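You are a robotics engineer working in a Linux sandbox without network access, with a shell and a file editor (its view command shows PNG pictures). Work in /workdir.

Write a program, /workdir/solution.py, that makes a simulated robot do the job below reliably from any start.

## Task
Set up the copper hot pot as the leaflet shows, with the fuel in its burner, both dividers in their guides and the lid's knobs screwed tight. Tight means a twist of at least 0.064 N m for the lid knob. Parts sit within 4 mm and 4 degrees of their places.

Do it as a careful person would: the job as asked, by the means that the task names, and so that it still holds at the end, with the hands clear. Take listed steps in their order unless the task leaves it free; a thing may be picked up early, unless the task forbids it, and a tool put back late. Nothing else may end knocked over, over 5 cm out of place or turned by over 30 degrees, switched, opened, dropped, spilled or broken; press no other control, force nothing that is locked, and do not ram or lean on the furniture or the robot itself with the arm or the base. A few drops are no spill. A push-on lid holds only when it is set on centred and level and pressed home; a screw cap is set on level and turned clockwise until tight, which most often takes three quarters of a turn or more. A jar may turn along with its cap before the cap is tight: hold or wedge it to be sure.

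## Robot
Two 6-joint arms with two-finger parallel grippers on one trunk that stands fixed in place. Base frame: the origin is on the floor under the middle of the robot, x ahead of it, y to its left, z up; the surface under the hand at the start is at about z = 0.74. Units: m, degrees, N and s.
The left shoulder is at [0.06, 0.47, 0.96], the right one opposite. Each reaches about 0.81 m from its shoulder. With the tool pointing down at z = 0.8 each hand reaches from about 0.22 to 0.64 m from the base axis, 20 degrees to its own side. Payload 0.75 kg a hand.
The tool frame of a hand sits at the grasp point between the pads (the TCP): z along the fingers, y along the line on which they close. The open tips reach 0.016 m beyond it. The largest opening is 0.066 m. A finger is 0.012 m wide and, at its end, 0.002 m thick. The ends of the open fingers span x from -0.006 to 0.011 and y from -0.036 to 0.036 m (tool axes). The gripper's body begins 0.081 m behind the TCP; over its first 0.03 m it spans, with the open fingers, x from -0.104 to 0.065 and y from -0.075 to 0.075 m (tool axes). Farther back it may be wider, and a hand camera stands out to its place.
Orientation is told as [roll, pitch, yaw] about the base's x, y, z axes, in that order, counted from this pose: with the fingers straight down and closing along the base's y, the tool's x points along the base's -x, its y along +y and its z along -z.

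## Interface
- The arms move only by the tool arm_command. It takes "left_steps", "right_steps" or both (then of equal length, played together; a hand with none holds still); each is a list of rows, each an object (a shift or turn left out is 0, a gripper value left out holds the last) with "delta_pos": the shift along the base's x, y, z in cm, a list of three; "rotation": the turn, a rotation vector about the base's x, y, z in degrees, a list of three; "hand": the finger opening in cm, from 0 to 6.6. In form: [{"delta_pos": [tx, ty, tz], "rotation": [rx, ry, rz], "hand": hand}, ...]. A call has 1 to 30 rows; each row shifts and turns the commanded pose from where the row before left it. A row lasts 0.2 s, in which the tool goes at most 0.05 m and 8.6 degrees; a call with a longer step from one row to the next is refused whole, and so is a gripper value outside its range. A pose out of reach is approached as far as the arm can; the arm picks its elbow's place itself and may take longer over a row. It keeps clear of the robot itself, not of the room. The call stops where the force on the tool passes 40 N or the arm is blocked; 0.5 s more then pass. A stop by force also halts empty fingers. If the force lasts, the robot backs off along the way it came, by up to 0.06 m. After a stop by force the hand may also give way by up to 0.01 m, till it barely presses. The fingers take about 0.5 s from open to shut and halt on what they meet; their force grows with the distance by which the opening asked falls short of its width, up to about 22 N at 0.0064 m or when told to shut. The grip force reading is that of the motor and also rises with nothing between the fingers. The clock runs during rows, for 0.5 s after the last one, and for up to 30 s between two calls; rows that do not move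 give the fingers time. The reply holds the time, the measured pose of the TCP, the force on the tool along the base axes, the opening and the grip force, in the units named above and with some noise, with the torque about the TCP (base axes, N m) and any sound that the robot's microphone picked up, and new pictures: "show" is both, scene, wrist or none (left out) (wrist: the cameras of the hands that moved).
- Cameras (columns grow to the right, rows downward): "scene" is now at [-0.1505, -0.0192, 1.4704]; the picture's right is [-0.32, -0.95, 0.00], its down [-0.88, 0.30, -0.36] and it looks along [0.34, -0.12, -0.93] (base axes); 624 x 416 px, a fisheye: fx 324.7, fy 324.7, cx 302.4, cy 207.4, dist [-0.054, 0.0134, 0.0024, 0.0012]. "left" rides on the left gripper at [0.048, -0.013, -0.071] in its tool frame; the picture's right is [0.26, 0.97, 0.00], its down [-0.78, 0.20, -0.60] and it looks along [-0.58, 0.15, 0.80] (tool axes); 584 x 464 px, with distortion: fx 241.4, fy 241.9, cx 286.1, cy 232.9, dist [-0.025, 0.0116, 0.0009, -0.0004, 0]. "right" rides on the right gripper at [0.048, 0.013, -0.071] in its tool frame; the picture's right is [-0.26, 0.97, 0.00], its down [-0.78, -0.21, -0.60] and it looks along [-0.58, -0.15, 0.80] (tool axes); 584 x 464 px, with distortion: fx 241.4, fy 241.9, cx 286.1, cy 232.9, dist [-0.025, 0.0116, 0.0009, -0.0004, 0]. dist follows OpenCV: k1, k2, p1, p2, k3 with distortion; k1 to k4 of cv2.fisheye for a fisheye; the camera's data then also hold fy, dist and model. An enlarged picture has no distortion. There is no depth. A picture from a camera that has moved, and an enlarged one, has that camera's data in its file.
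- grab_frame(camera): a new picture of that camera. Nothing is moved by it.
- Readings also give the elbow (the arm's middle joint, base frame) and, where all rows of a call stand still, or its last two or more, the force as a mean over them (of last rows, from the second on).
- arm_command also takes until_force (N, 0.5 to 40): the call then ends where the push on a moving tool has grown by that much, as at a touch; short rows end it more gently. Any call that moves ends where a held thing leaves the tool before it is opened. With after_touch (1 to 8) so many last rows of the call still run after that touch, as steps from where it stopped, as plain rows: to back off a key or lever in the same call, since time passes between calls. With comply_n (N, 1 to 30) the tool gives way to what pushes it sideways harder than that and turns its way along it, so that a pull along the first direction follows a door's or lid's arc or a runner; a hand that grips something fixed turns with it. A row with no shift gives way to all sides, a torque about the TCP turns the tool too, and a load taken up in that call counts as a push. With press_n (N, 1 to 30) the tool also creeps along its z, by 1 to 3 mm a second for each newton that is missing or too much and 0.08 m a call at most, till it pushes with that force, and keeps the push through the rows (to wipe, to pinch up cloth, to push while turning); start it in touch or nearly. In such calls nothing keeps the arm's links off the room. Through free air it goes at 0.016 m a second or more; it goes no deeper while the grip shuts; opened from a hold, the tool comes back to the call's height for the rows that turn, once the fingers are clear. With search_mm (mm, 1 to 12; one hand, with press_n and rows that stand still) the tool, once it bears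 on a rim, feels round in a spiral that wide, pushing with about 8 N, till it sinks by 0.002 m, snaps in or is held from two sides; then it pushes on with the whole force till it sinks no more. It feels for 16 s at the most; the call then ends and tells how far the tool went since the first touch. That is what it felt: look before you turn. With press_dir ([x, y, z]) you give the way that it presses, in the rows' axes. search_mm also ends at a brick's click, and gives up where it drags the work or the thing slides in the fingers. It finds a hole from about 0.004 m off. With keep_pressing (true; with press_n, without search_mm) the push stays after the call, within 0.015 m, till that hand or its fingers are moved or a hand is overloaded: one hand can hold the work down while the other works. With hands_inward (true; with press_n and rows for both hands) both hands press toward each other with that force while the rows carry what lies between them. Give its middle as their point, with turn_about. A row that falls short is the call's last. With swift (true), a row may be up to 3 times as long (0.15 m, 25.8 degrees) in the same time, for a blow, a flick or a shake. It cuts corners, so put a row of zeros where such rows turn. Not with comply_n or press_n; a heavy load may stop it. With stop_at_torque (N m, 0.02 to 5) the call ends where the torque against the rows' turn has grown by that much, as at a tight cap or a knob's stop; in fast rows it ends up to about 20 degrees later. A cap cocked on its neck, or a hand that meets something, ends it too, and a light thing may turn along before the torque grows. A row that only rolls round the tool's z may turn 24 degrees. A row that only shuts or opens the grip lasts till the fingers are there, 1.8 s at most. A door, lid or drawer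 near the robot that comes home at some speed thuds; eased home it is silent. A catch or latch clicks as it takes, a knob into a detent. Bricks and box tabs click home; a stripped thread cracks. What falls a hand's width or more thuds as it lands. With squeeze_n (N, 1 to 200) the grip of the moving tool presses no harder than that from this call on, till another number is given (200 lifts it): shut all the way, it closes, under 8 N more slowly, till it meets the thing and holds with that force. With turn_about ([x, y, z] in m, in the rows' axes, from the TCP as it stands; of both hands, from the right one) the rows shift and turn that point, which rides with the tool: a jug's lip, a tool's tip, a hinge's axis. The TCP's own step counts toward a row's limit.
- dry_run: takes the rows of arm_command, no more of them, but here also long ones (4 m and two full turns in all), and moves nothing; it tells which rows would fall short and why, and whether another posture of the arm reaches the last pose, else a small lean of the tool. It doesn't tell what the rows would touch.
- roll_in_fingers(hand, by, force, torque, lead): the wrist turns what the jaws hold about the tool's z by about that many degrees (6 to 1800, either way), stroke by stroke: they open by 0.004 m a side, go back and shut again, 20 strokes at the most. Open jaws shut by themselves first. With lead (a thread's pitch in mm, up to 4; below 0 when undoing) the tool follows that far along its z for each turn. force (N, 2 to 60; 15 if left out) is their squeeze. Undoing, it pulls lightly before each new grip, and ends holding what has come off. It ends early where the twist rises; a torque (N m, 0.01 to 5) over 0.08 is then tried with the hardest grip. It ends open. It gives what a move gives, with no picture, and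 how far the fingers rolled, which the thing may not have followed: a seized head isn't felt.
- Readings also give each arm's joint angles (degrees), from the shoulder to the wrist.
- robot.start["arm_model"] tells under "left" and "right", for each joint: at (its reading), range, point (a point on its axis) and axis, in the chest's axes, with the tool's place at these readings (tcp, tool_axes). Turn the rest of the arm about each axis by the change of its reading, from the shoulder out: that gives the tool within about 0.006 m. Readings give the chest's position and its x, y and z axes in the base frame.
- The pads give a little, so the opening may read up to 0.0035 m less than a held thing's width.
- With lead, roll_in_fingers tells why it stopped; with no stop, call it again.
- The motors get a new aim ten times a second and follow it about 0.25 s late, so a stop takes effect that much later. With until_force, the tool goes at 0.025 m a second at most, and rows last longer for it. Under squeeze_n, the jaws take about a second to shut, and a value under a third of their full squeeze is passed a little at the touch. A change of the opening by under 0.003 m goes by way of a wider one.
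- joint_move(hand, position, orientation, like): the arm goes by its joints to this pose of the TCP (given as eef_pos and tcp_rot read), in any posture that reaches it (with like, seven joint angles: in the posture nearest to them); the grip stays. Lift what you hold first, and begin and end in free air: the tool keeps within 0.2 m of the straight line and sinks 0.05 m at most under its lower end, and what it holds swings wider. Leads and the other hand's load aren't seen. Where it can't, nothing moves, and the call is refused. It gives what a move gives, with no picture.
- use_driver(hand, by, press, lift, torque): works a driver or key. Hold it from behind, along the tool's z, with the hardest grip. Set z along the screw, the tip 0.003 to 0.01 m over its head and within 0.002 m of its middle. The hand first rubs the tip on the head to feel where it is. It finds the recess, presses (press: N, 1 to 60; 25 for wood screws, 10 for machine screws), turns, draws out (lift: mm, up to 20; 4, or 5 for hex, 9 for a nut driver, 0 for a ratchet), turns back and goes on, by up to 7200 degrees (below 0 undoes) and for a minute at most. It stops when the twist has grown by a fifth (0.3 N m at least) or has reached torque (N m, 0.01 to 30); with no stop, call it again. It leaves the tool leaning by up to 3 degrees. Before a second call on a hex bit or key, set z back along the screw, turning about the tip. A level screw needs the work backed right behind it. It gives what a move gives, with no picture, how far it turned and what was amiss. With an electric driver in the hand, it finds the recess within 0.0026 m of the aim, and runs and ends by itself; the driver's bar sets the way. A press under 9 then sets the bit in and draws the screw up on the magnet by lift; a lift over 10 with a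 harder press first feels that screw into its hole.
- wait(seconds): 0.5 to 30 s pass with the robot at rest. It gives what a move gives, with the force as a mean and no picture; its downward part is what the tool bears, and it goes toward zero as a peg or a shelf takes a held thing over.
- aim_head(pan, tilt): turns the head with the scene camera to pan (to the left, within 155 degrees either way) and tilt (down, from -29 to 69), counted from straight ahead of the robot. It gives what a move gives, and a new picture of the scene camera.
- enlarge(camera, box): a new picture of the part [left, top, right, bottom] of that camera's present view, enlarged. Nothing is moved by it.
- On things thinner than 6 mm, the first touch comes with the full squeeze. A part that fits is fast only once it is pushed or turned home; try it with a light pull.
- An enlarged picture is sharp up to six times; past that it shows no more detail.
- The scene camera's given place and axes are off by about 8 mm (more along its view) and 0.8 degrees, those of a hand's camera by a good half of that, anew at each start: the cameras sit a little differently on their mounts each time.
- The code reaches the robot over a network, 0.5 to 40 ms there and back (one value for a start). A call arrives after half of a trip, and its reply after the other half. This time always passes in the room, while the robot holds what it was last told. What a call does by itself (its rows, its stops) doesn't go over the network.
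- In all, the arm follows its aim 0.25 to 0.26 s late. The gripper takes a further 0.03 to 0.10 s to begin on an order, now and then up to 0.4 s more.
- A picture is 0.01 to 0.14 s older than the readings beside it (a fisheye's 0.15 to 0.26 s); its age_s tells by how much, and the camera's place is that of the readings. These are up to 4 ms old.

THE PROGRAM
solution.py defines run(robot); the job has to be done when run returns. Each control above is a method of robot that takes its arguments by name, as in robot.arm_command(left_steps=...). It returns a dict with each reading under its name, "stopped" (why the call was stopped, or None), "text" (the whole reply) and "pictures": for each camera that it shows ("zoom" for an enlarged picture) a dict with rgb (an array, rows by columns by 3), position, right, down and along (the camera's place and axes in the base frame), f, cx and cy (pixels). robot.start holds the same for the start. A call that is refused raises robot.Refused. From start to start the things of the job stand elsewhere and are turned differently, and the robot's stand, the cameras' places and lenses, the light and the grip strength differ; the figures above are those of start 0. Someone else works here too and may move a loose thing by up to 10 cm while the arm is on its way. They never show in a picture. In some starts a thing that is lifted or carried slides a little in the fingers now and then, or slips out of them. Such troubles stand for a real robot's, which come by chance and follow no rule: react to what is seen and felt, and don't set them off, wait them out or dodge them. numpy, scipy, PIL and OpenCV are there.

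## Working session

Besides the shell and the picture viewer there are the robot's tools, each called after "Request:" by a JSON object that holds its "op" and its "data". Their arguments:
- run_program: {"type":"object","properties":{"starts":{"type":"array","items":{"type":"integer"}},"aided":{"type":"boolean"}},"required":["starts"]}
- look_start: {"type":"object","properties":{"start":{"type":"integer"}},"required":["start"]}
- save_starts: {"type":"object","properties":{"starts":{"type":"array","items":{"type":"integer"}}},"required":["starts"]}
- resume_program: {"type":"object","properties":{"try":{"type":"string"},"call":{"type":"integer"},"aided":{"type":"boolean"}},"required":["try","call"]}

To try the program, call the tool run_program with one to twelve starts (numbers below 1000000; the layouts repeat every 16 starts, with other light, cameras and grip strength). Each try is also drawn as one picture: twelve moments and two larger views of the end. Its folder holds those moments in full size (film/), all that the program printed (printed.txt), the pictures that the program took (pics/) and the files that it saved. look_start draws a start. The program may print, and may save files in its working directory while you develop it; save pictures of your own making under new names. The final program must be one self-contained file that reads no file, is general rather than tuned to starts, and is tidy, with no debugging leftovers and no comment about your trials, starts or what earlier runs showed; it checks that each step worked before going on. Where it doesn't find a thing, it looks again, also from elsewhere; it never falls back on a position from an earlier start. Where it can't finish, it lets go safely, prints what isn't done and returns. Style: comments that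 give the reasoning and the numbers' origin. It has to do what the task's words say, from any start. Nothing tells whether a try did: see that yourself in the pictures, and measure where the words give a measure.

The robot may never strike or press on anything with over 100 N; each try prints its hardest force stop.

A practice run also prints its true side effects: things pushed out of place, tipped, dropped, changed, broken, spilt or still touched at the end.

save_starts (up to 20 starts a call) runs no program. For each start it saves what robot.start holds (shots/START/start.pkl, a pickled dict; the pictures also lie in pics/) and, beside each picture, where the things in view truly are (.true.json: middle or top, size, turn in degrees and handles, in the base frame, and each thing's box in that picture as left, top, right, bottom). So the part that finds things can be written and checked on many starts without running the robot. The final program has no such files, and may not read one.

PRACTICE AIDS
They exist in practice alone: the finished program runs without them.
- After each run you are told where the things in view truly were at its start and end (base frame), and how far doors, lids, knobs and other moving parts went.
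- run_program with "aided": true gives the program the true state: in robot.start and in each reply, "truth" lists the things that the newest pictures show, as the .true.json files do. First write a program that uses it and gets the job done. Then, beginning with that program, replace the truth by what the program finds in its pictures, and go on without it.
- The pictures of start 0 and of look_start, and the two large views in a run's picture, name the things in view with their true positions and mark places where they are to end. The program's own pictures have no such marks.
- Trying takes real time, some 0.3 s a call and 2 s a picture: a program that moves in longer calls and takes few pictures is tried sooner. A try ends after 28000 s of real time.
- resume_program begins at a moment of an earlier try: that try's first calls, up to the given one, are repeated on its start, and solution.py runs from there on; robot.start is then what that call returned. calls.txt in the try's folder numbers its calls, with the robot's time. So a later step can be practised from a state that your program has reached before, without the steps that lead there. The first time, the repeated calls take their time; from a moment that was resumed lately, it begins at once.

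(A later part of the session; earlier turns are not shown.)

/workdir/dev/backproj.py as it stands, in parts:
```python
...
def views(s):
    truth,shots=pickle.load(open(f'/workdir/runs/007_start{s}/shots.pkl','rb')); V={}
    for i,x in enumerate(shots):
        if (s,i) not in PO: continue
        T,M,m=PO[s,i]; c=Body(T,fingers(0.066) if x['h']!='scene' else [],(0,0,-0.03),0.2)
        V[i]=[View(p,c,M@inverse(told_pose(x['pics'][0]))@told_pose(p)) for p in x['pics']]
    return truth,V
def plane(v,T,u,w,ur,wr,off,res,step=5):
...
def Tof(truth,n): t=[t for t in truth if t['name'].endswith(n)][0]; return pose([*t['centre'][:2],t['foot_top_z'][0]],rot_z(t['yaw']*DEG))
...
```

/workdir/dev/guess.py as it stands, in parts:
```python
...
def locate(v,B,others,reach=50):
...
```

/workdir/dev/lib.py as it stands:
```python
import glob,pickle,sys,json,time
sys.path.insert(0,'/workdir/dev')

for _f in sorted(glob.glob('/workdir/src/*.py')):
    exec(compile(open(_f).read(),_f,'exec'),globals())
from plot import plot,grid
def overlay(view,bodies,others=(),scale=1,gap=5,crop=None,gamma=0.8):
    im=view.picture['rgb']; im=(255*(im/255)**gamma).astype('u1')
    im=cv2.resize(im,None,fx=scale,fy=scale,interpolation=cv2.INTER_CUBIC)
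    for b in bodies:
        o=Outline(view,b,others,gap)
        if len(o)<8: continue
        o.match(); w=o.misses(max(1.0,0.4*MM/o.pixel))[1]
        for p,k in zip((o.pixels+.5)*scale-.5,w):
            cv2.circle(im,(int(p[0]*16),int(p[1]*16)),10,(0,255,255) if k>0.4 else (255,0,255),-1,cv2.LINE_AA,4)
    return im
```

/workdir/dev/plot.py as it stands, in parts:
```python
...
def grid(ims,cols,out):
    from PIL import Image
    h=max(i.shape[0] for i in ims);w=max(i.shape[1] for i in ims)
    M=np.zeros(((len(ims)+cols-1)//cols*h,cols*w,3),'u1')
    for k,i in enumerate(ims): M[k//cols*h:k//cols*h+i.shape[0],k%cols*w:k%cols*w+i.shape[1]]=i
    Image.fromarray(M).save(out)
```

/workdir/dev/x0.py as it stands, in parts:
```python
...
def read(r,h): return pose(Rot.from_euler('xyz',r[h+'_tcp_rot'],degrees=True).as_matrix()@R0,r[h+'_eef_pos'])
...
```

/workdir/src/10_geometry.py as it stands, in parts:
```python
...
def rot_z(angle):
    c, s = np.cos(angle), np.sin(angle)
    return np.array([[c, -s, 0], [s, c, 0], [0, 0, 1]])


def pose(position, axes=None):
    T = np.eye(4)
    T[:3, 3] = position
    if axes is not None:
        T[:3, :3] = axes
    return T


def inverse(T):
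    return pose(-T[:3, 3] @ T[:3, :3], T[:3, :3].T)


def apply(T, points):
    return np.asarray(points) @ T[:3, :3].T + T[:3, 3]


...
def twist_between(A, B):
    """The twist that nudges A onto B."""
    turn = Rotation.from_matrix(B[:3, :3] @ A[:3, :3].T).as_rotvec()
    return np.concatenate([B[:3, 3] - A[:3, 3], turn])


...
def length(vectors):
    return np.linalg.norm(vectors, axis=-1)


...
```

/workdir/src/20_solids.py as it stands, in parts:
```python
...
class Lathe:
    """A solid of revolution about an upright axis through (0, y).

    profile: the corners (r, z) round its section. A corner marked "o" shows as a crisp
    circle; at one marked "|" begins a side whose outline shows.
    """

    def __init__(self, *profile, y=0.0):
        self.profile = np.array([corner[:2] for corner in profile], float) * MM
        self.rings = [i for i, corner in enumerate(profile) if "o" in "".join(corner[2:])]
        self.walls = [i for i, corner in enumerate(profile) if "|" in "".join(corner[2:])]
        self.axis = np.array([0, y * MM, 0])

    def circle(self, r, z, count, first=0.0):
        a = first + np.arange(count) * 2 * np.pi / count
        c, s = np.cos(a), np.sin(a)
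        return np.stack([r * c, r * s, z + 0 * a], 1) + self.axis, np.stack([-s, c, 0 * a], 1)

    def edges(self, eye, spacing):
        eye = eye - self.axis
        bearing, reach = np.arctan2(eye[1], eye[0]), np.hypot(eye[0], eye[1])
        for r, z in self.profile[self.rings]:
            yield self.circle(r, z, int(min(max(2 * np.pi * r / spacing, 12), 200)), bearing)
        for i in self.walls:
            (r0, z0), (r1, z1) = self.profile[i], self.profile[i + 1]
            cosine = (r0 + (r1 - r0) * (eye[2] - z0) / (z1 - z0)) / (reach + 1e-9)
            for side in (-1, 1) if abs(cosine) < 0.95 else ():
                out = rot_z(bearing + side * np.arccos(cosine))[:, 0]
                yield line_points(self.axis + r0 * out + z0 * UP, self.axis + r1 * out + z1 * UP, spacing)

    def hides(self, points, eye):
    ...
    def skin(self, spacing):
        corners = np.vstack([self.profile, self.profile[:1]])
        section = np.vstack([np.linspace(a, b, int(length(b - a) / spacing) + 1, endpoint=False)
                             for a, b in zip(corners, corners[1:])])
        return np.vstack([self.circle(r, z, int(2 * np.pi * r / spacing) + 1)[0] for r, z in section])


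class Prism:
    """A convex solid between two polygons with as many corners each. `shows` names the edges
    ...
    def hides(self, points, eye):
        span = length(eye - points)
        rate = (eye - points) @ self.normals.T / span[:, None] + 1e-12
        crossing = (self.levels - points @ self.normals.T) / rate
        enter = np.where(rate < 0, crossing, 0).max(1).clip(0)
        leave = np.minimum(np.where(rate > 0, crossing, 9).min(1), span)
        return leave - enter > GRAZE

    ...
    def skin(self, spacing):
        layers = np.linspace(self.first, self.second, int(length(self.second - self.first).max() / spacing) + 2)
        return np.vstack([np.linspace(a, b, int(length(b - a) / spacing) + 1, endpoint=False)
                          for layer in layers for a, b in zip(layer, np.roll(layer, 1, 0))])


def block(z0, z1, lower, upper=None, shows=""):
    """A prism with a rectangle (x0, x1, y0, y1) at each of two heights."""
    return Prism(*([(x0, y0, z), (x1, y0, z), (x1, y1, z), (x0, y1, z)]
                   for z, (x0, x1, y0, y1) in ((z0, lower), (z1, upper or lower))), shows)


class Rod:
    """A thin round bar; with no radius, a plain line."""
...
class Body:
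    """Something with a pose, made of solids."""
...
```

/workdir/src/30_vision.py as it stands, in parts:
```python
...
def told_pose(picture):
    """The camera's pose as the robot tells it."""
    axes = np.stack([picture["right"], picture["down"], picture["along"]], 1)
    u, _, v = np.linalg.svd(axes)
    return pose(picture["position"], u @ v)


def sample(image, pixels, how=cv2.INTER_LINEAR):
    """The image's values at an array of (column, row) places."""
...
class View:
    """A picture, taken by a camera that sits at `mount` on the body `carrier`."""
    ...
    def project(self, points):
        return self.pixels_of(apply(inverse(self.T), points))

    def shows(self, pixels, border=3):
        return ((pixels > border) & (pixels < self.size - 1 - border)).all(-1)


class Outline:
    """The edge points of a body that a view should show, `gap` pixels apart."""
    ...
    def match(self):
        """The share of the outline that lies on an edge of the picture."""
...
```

```bash
cd /workdir && python3 - <<'E'
s=open('src/20_solids.py').read()
s=s.replace('''    profile: the corners (r, z) round its section. A corner marked "o" shows as a crisp
    circle; at one marked "|" begins a side whose outline shows.''','''    profile: the corners (r, z) anticlockwise round its section. A corner marked "o" shows as a
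    circle, one marked "^" only where both of its sides face the eye; at one marked "|" begins
    a side whose outline shows.''')
s=s.replace('''        self.rings = [i for i, corner in enumerate(profile) if "o" in "".join(corner[2:])]
        self.walls = [i for i, corner in enumerate(profile) if "|" in "".join(corner[2:])]
''','''        self.rings, self.creases, self.walls = (
            [i for i, corner in enumerate(profile) if mark in "".join(corner[2:])] for mark in "o^|")
''')
s=s.replace('''        for r, z in self.profile[self.rings]:
            yield self.circle(r, z, int(min(max(2 * np.pi * r / spacing, 12), 200)), bearing)
''','''        for i in self.rings + self.creases:
            r, z = self.profile[i]
            points, tangents = self.circle(r, z, int(min(max(2 * np.pi * r / spacing, 12), 200)), bearing)
            if i in self.creases:
                dr, dz = np.diff(self.profile[i - 1:i + 2], axis=0).T
                outward = np.cross(tangents, UP) @ eye - r
                facing = (outward[:, None] * dz > (eye[2] - z) * dr).all(1)
                points, tangents = points[facing], tangents[facing]
            yield points, tangents
''')
open('src/20_solids.py','w').write(s)
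E
cat > src/25_parts.py <<'E'


# ---------------------------------------------------------------- the things of the job
# Shapes in mm, measured from close-up pictures; z counts from each part's foot.

TABLE = 0.74            # the map is laid so that the table top has this height
TRAY_FLOOR = 5 * MM


class Kind:
    """A sort of part.

    grip: where the fingertips go, closing along the part's y; width: the opening that holds it;
    seat: its foot's place on the part `on`; depth: how far it slides in to get there;
    is_round: turning it about its axis changes nothing; heavy: it bends the arm noticeably.
    """

    def __init__(self, name, colour, solids, grip, width, on=None, seat=(0, 0, 0), depth=0,
                 is_round=True, heavy=False):
        self.name, self.colour, self.solids, self.on = name, colour, solids, on
        self.grip, self.width = np.array(grip) * MM, width * MM
        self.seat, self.depth = np.array(seat) * MM, depth * MM
        self.is_round, self.heavy = is_round, heavy
        self.skin = np.vstack([solid.skin(9 * MM) for solid in solids])
        self.height, self.radius = self.skin[:, 2].max(), length(self.skin[:, :2]).max()


def pot_fittings():
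    """Both handles, and the rounded tops of the ribs that guide the dividers."""
    for s in (-1, 1):
        yield Rod((99 * s, -10, 45), (99 * s, 10, 45), 2.9)
        for t in (-1, 1):
            yield Rod((81 * s, 17 * t, 45), (92 * s, 17 * t, 45), 2.9)
            yield Rod((26.5 * s, 4 * t, 49.8), (32 * s, 4 * t, 49.8), 1.1)
            yield Rod((71 * s, 4 * t, 49.8), (76.5 * s, 4 * t, 49.8), 1.1)


BASE = Kind("base", "brass", [Lathe(
    (0, 0), (80, 0), (80, 6, "o"), (60.5, 6, "o"), (60.5, 14, "^"), (59, 14, "^"), (56, 11), (56, 6, "o"),
    (31.5, 6, "o"), (31.5, 14, "^"), (30, 14, "^"), (27, 11), (27, 6, "o"), (0, 6))],
    grip=(0, 29, 7.5), width=4, heavy=True)
CUP = Kind("burner cup", "steel", [Lathe(
    (0, 0), (24.5, 0), (26, 1.5, "o|"), (26, 28, "o"), (23.3, 28, "o"), (22.5, 27), (22.5, 5, "o"), (0, 5))],
    grip=(0, 0, 16), width=51, on=BASE, seat=(0, 0, 6), depth=8)
FUEL = Kind("fuel tablet", "pink", [Lathe(
    (0, 0), (18.5, 0), (20, 1.5, "o|"), (20, 18.5, "o"), (18.5, 20), (0, 20))],
    grip=(0, 0, 13), width=38.5, on=CUP, seat=(0, 0, 5), depth=23)
RING = Kind("flame ring", "steel", [Lathe(
    (28.5, 0), (30, 0, "o|"), (30, 10, "o"), (16.5, 10, "o|"), (16.5, 22, "^"), (13, 22, "o"), (13, 7, "o"),
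    (27, 7, "o"), (27, 1.5))],
    grip=(0, 0, 13.5), width=32, on=CUP, seat=(0, 0, 21), depth=7)
STAND = Kind("pot stand", "brass", [Lathe((52, 0, "o"), (55, 0, "o|"), (55, 66, "o"), (52.2, 66, "o"))],
             grip=(0, 53.5, 47), width=2.6, on=BASE, seat=(0, 0, 6), depth=8)
POT = Kind("pot", "copper", [Lathe(
    (46, 0), (48, 0, "o"), (51, 3), (51, 7, "o"), (69, 7, "o"), (75, 12, "o"), (80, 20.5, "o|"), (80, 55),
    (80.8, 57.2, "o"), (79.8, 58), (77.1, 58, "o"), (77.1, 19.5, "^"), (71, 11, "o"), (26, 11, "o|"),
    (26, 69, "|"), (21, 103), (24.6, 104.5), (24.6, 106.8, "o"), (21, 107, "|"), (21, 116.5), (19, 119),
    (17.9, 119, "o"), (23, 69), (23, 7), (46, 7)), *pot_fittings()],
    grip=(0, 0, 95), width=48.5, on=STAND, seat=(0, 0, 59), depth=7, is_round=False, heavy=True)
DIVIDER = Kind("divider", "steel", [Prism(*(
    [(-16.5, y, 0), (16.5, y, 0), (24.4, y, 9), (24.4, y, 39.6), (-24.4, y, 39.6), (-24.4, y, 9)]
    for y in (-1.75, 1.75)), shows="first second")],
    grip=(0, 0, 27), width=3, on=POT, seat=(51.5, 0, 11), depth=40, is_round=False)
LID = Kind("lid", "copper", [Lathe(
    (71, 0), (74, 0, "o"), (76, 2), (76, 6), (82, 6), (82, 8.3, "o"), (73, 16.1, "o"), (30, 16.1, "o|"),
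    (30, 30, "o"), (27, 30, "o"), (27, 14.8, "o"), (29, 13), (71, 13))]
    + [Lathe((0, 16), (2.5, 16.5, "|"), (2.5, 24, "o"), (1.8, 26), (0, 27), y=y) for y in (-56.7, 56.7)],
    grip=(0, 0, 19.5), width=59.5, on=POT, seat=(0, 0, 52), depth=6, is_round=False, heavy=True)
KNOB = Kind("lid knob", "black", [Lathe(
    (3, 0, "o"), (8.9, 0, "o|"), (8.9, 11), (12.2, 14.2, "o|"), (12.2, 24, "o"), (10, 26.6), (0, 26.6),
    (0, 12), (3, 12))],
    grip=(0, 0, 15), width=23.5, on=LID, seat=(0, 56.7, 16), depth=11)
PIPE = Kind("chimney pipe", "copper", [Lathe(
    (23.5, 0), (25, 0, "o|"), (25, 50, "o"), (22.6, 50, "o"), (22, 49), (22, 1.5))],
    grip=(0, 0, 32), width=49, on=POT, seat=(0, 0, 107), depth=12)
CAP = Kind("chimney cap", "brass", [Lathe(
    (0, 0), (19, 0, "o"), (21, 2, "|"), (21, 7), (26, 7), (26, 9.5, "o"), (7, 13.5, "o|"), (7, 26, "o"),
    (5, 28), (0, 28))],
    grip=(0, 0, 16.5), width=12.5, on=PIPE, seat=(0, 0, 43), depth=7)
LEAFLET_ORDER = (BASE, CUP, FUEL, RING, STAND, POT, DIVIDER, DIVIDER, LID, KNOB, KNOB, PIPE, CAP)

TRAY_HALF = np.array([168, 155]) * MM
TRAY = [block(0, 4.5, (-166, 166, -153, 153))] + [
    rod for s in (-1, 1) for rod in (Rod((165.5 * s, -145, 10.5), (165.5 * s, 145, 10.5), 2.5),
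                                     Rod((-158, 152.5 * s, 10.5), (158, 152.5 * s, 10.5), 2.5))]
RACK = [block(0, 12, (-35, 35, -45, 45), shows="second")]
RACK_SLOTS = (-28 * MM, 28 * MM)
LEAFLET = [block(0, 265, (0, 190, -210, 210), (56, 62, -210, 210)), Rod((-1, -210, 1), (-1, 210, 1)),
           Rod((-1, -210, 0), (55, -210, 265)), Rod((-1, 210, 0), (55, 210, 265))]


class Part(Body):
    def __init__(self, kind, T):
        super().__init__(T, kind.solids, kind.height / 2 * UP, length(kind.skin - kind.height / 2 * UP).max())
        self.kind = kind
E
cat > src/35_finding.py <<'E'


# ---------------------------------------------------------------- finding things

def overhead(views, low, high, pixel=0.7 * MM):
    """Pictures taken from one spot, redrawn as one that looks straight down on the table
    between the corners `low` and `high`. In it a thing's size does not depend on its place."""
    eye = views[0].T[:3, 3]
    rows, columns = ((np.array(high) - low) / pixel).astype(int)
    step = 8    # the mapping is smooth, so it is worked out on a coarse grid
    v, u = (np.mgrid[:rows // step + 2, :columns // step + 2] - 0.5) * step
    ground = np.dstack([high[0] - v * pixel, high[1] - u * pixel, np.full(u.shape, TABLE)])
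    rgb, inset = 0, 0
    for view in views:
        pixels = cv2.resize(view.project(ground).astype(np.float32), None, fx=step, fy=step)
        pixels = pixels[step:-step, step:-step]
        inside = np.minimum(pixels, (view.size - 1).astype(np.float32) - pixels)
        inside = np.minimum(inside[..., 0], inside[..., 1])
        drawn = cv2.remap(view.picture["rgb"], pixels, None, cv2.INTER_LINEAR)
        rgb, inset = np.where((inside > inset)[..., None], drawn, rgb), np.maximum(inside, inset)
    picture = {"rgb": rgb.astype(np.uint8), "f": (eye[2] - TABLE) / pixel,
               "cx": (high[1] - eye[1]) / pixel, "cy": (high[0] - eye[0]) / pixel}
    T = pose(eye, np.array([[0, -1, 0], [-1, 0, 0], [0, 0, -1]]))
    return View(picture, views[0].carrier, inverse(views[0].carrier.T) @ T)
E
cat > dev/sv.py <<'E'
from lib import *
KN={'base':BASE,'cup':CUP,'tablet':FUEL,'ring':RING,'stand':STAND,'pot':POT,'divider':DIVIDER,'lid':LID,'pipe':PIPE,'cap':CAP,'knob':KNOB}
STARTS=[19,22,24,26,27,28,29,30]
def load(s): return pickle.load(open(f'/workdir/runs/015_start{s}/survey.pkl','rb'))
def Ttrue(t): return pose([*t['centre'][:2],t['centre'][2]-t['size'][2]/2],rot_z(t['yaw']*DEG))
def true_parts(truth): return [Part(KN[t['name'].split()[-1]],Ttrue(t)) for t in truth if t['name'].split()[-1] in KN]
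def mosaic(s):
    st,truth,p,tiles,looks=load(s); cam=Body(told_pose(p))
    return overhead([View(t,cam,inverse(cam.T)@told_pose(t)) for t in tiles],(0.14,-0.68),(0.88,0.74)),truth,p
if __name__=='__main__':
    ims=[]
    for s in STARTS:
        t=time.time(); v,truth,p=mosaic(s); ims.append(cv2.resize(v.picture['rgb'],None,fx=.3,fy=.3,interpolation=cv2.INTER_AREA))
    print(time.time()-t,p['rgb'].shape,p['f'],p['cx'],p['cy'])
    grid(ims,3,'/workdir/pics/m.png')
E
cd dev && python3 sv.py
```

```text
0.8396244049072266 (416, 624, 3) 324.7 302.4 207.4
```

View /workdir/pics/m.png

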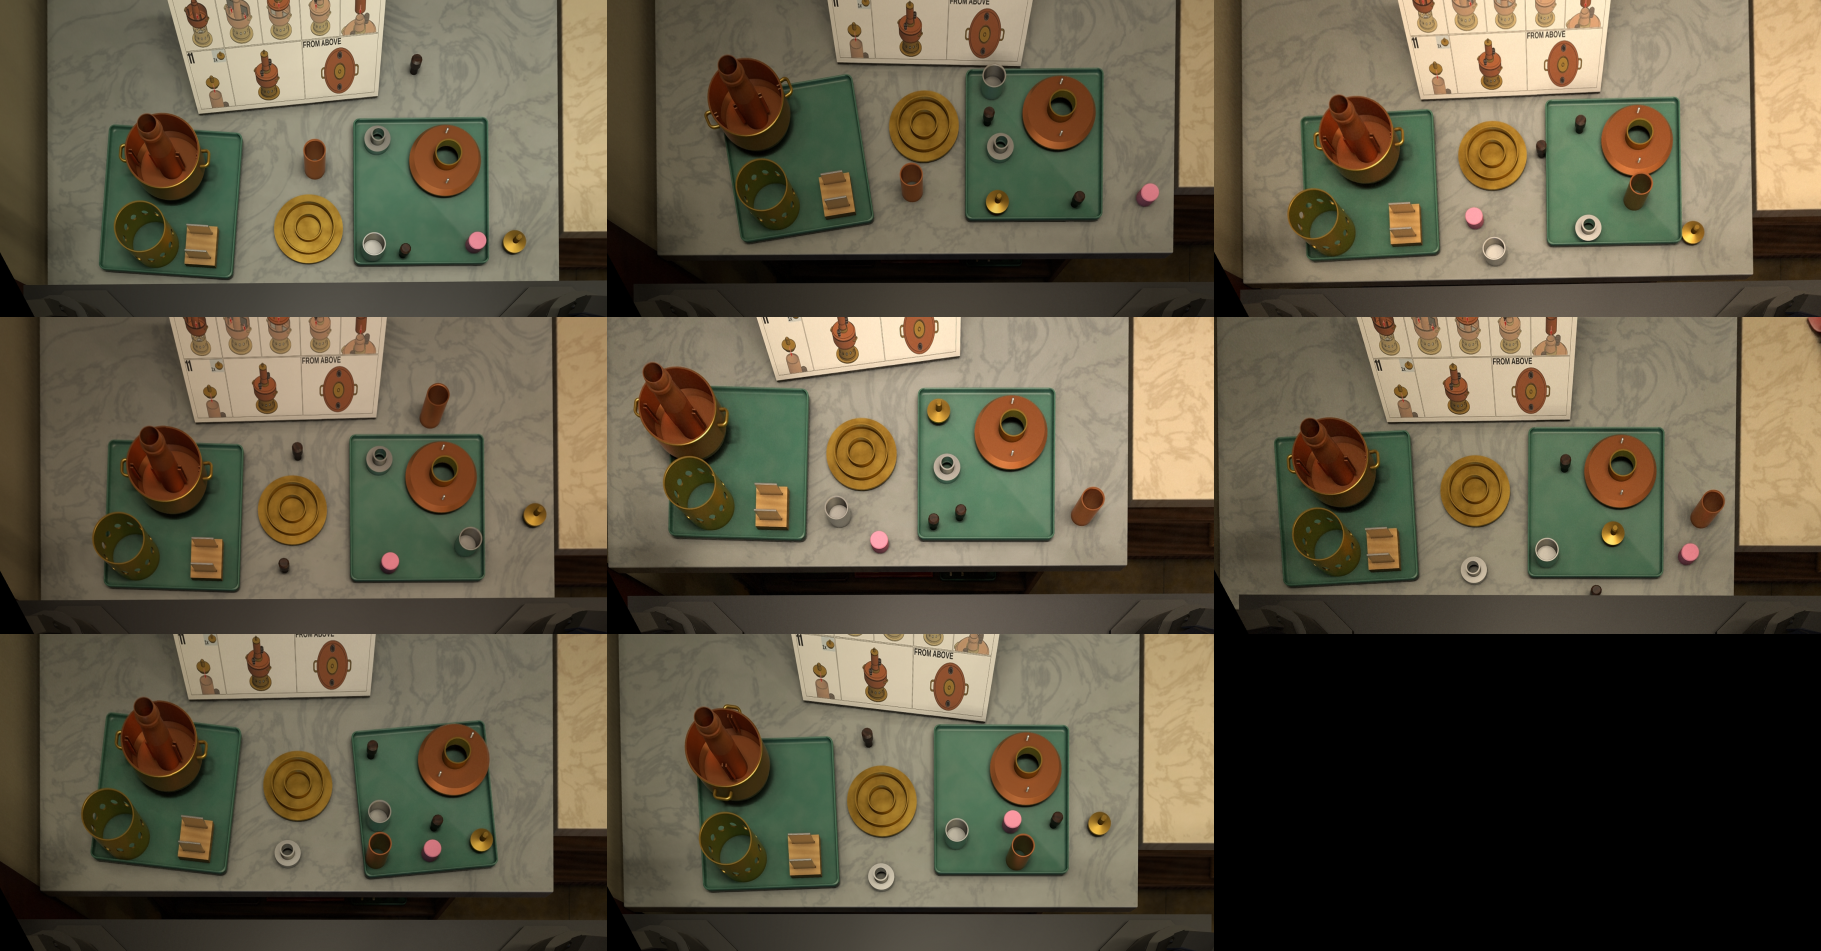

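```bash
cd /workdir/dev && cat > colstat.py <<'E'
from sv import *
from guess import locate
D={}; cams={}
for s in STARTS:
    v,truth,p=mosaic(s); B=true_parts(truth); T0=v.carrier.T
    m=locate(v,B,B,45); cams[s]=v.carrier.T
    TR=[Body(Ttrue(t)@pose([0,0,0],rot_z(90*DEG)),TRAY,span=.24) for t in truth if 'tray' in t['name']]
    for b in TR: b.T[2,3]=.74
    print(s,'%.2f'%m,np.round(twist_between(T0,v.carrier.T)/TWIST_UNITS,1),'grain %.1f'%v.grain,' '.join('%.2f'%Outline(v,b,B).match() for b in B+TR))
    L=np.log(v.image+4); c=L[300:800:4,500:1700:4].reshape(-1,3); w=np.median(c,0); w=w[1]+np.median(c-c[:,1:2],0)
    F=L-w; F=np.dstack([F[...,0]-F[...,1],F[...,1]-F[...,2],F.max(2)])
    for b in B:
        P=apply(b.T,np.vstack([so.skin(3*MM) for so in b.solids])); P=P[np.all([~o.hides(P,v.T[:3,3]) for o in B],0)]
        D.setdefault(b.kind.name,[]).append(sample(F,v.project(P)))
    for b in TR: D.setdefault('tray',[]).append(sample(F,v.project(apply(b.T,np.random.uniform(-.14,.14,(500,3))*[1,1,0]))))
    D.setdefault('table',[]).append(F[:800:9,300:1700:9].reshape(-1,3))
    t=[b for b in TR if b.at[1]>0][0]; D.setdefault('rack',[]).append(sample(F,v.project(apply(t.T,np.random.uniform(-.03,.03,(500,3))*[1,1,0]+[-.102,-.08,.017]))))
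for k,v in D.items():
    q=np.percentile(np.vstack(v),[10,30,50,70,90],axis=0); md=np.array([np.median(x,0) for x in v]); print('%-13s'%k,*np.round(q.T,2),'sd',md.std(0).round(2))
pickle.dump(cams,open('cams015.pkl','wb'))
E
python3 colstat.py; python3 - <<'E'
from backproj import *
import sv
truth,V=views(0); ims=[]
for i in (0,11,25,28):
    ims.append(plane(V[i][0],np.eye(4),Y,X,(-300,300),(100,300),833*Z,1,20))
for s in (26,28):
    v,truth,p=sv.mosaic(s); c=Body(pickle.load(open('cams015.pkl','rb'))[s]); v=View(p,c,np.eye(4)); T=Tof(truth,'leaflet')@pose([0,-.0955,0],rot_z(90*DEG))
    ims.append(overlay(v,[Body(T,LEAFLET+[Rod((55,-210,265),(55,210,265))])],scale=3,gap=3)[150:550,500:1100])
grid(ims,2,'/workdir/pics/m.png')
E
```

```text
19 0.68 [-0.6  0.3  3.   0.2  0.  -0.3] grain 0.9 0.72 0.75 0.81 0.84 0.77 0.60 0.33 0.34 0.79 0.59 0.47 0.75 0.64 0.37 0.37
22 0.67 [11.2  2.5  1.2  0.5  0.8  0. ] grain 1.1 0.67 0.64 0.71 0.89 0.77 0.51 0.56 0.56 0.72 0.80 0.82 0.73 0.61 0.40
24 0.60 [-0.3 -0.   0.4  0.6 -0.4 -0.7] grain 1.8 0.46 0.68 0.66 0.84 0.70 0.56 0.42 0.39 0.69 0.63 0.64 0.46 0.68 0.28
26 0.67 [-1.8  0.8 -0.6 -0.4 -0.1 -0.5] grain 1.0 0.65 0.73 0.77 0.87 0.78 0.56 0.46 0.51 0.76 0.72 0.66 0.39 0.60 0.33 0.32
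27 0.66 [ 3.2  4.9 -3.1  0.1  0.9 -0.2] grain 1.6 0.68 0.64 0.55 0.85 0.76 0.46 0.49 0.57 0.74 0.75 0.73 0.71 0.62 0.30
28 0.59 [5.2 6.1 6.4 0.  1.2 0.1] grain 1.8 0.53 0.69 0.54 0.83 0.62 0.50 0.46 0.50 0.67 0.62 0.74 0.47 0.70 0.27
29 0.60 [ 8.9  2.2  1.4 -0.6  0.2 -0.2] grain 1.2 0.63 0.48 0.66 0.84 0.69 0.50 0.40 0.55 0.60 0.70 0.65 0.79 0.52 0.34 0.34
30 0.70 [ 6.2 -0.8  7.4 -0.6  1.  -0.3] grain 1.0 0.70 0.73 0.81 0.86 0.74 0.56 0.44 0.53 0.80 0.83 0.67 0.73 0.75 0.34
base          [0.21 0.25 0.26 0.28 0.35] [0.58 0.75 0.78 0.82 1.15] [-0.35  0.04  0.16  0.24  0.33] sd [0.01 0.02 0.06]
burner cup    [-0.39 -0.08  0.01  0.02  0.04] [-0.14 -0.11 -0.08 -0.05  0.  ] [-0.57 -0.36 -0.17  0.13  0.47] sd [0.   0.02 0.08]
fuel tablet   [0.21 0.35 0.45 0.49 0.51] [-0.37 -0.33 -0.31 -0.29 -0.17] [-0.59 -0.22  0.42  0.62  0.76] sd [0.05 0.02 0.11]
flame ring    [-0.35 -0.02  0.01  0.02  0.03] [-0.14 -0.12 -0.11 -0.07 -0.02] [-0.54 -0.23  0.12  0.34  0.57] sd [0.01 0.02 0.1 ]
pot stand     [-0.19 -0.05  0.01  0.09  0.19] [0.25 0.65 0.89 1.02 1.14] [-0.95 -0.79 -0.69 -0.55 -0.31] sd [0.02 0.03 0.06]
pot           [0.12 0.36 0.61 0.79 0.99] [0.32 0.48 0.59 0.7  0.91] [-0.89 -0.64 -0.44 -0.23 -0.04] sd [0.01 0.01 0.06]
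divider       [-0.06  0.05  0.19  0.25  0.27] [-0.09 -0.01  0.22  0.3   0.34] [-0.12  0.08  0.2   0.27  0.36] sd [0.04 0.04 0.07]
lid           [0.11 0.45 0.54 0.54 0.56] [0.21 0.4  0.42 0.45 0.7 ] [-0.41 -0.06  0.11  0.16  0.22] sd [0.01 0.01 0.02]
chimney pipe  [0.08 0.21 0.43 0.5  0.58] [0.06 0.31 0.4  0.46 0.57] [-0.93 -0.54 -0.3  -0.17  0.02] sd [0.16 0.03 0.24]
chimney cap   [0.08 0.21 0.25 0.27 0.3 ] [0.4  0.7  0.77 0.83 0.98] [-0.54 -0.07  0.07  0.25  0.6 ] sd [0.01 0.02 0.05]
lid knob      [-0.37 -0.15  0.06  0.18  0.29] [-0.07 -0.02  0.03  0.08  0.15] [-1.59 -1.06 -0.74 -0.55 -0.36] sd [0.1  0.05 0.1 ]
tray          [-0.4  -0.37 -0.31  0.13  0.55] [0.   0.03 0.04 0.41 0.84] [-0.75 -0.35 -0.17 -0.05  0.14] sd [0.07 0.09 0.14]
table         [-0.37 -0.    0.01  0.03  0.36] [-0.11 -0.09 -0.07  0.02  0.53] [-0.37 -0.03  0.14  0.28  0.54] sd [0.   0.01 0.01]
rack          [0.21 0.24 0.25 0.26 0.28] [0.24 0.3  0.32 0.34 0.36] [-0.11  0.07  0.3   0.36  0.44] sd [0.01 0.01 0.06]Traceback (most recent call last):
  File "<stdin>", line 7, in <module>
  File "/workdir/dev/backproj.py", line 19, in Tof
    def Tof(truth,n): t=[t for t in truth if t['name'].endswith(n)][0]; return pose([*t['centre'][:2],t['foot_top_z'][0]],rot_z(t['yaw']*DEG))
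                        ~~~~~~~~~~~~~~~~~~~~~~~~~~~~~~~~~~~~~~~~~~~^^^
IndexError: list index out of range
```

View /workdir/pics/m.png

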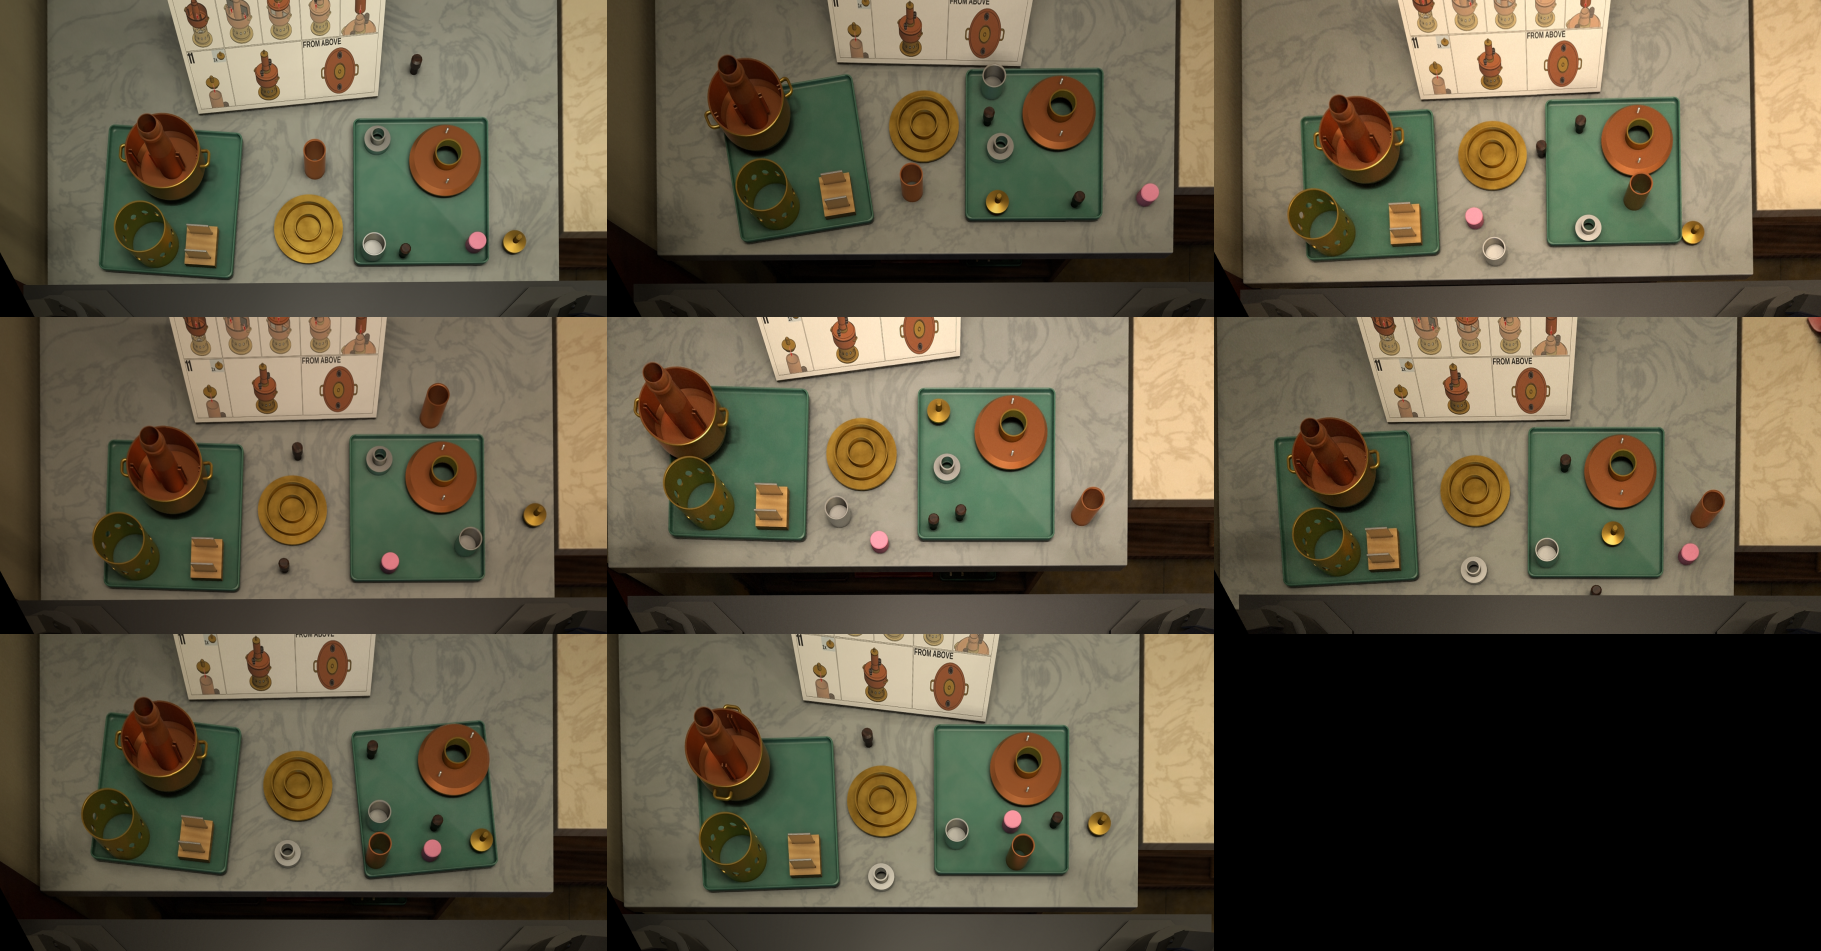

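```bash
cd /workdir
cd dev; python3 - <<'E'
from backproj import *
import sv
truth,V=views(0); ims=[]
for i in (0,11,25,28):
    ims.append(plane(V[i][0],np.eye(4),Y,X,(-300,300),(100,300),833*Z,1,20))
for s,c,yaw in ((26,(.731,.064),-89),(28,(.711,.13),-89)):
    p=sv.load(s)[2]; v=View(p,Body(pickle.load(open('cams015.pkl','rb'))[s]),np.eye(4)); T=pose([*c,.74],rot_z(yaw*DEG))@pose([0,-.0955,0],rot_z(90*DEG))
    ims.append(overlay(v,[Body(T,LEAFLET+[Rod((55,-210,265),(55,210,265))])],scale=3,gap=3)[130:430,550:1150])
grid(ims,2,'/workdir/pics/m.png')
E
```

```text
(no output)
```

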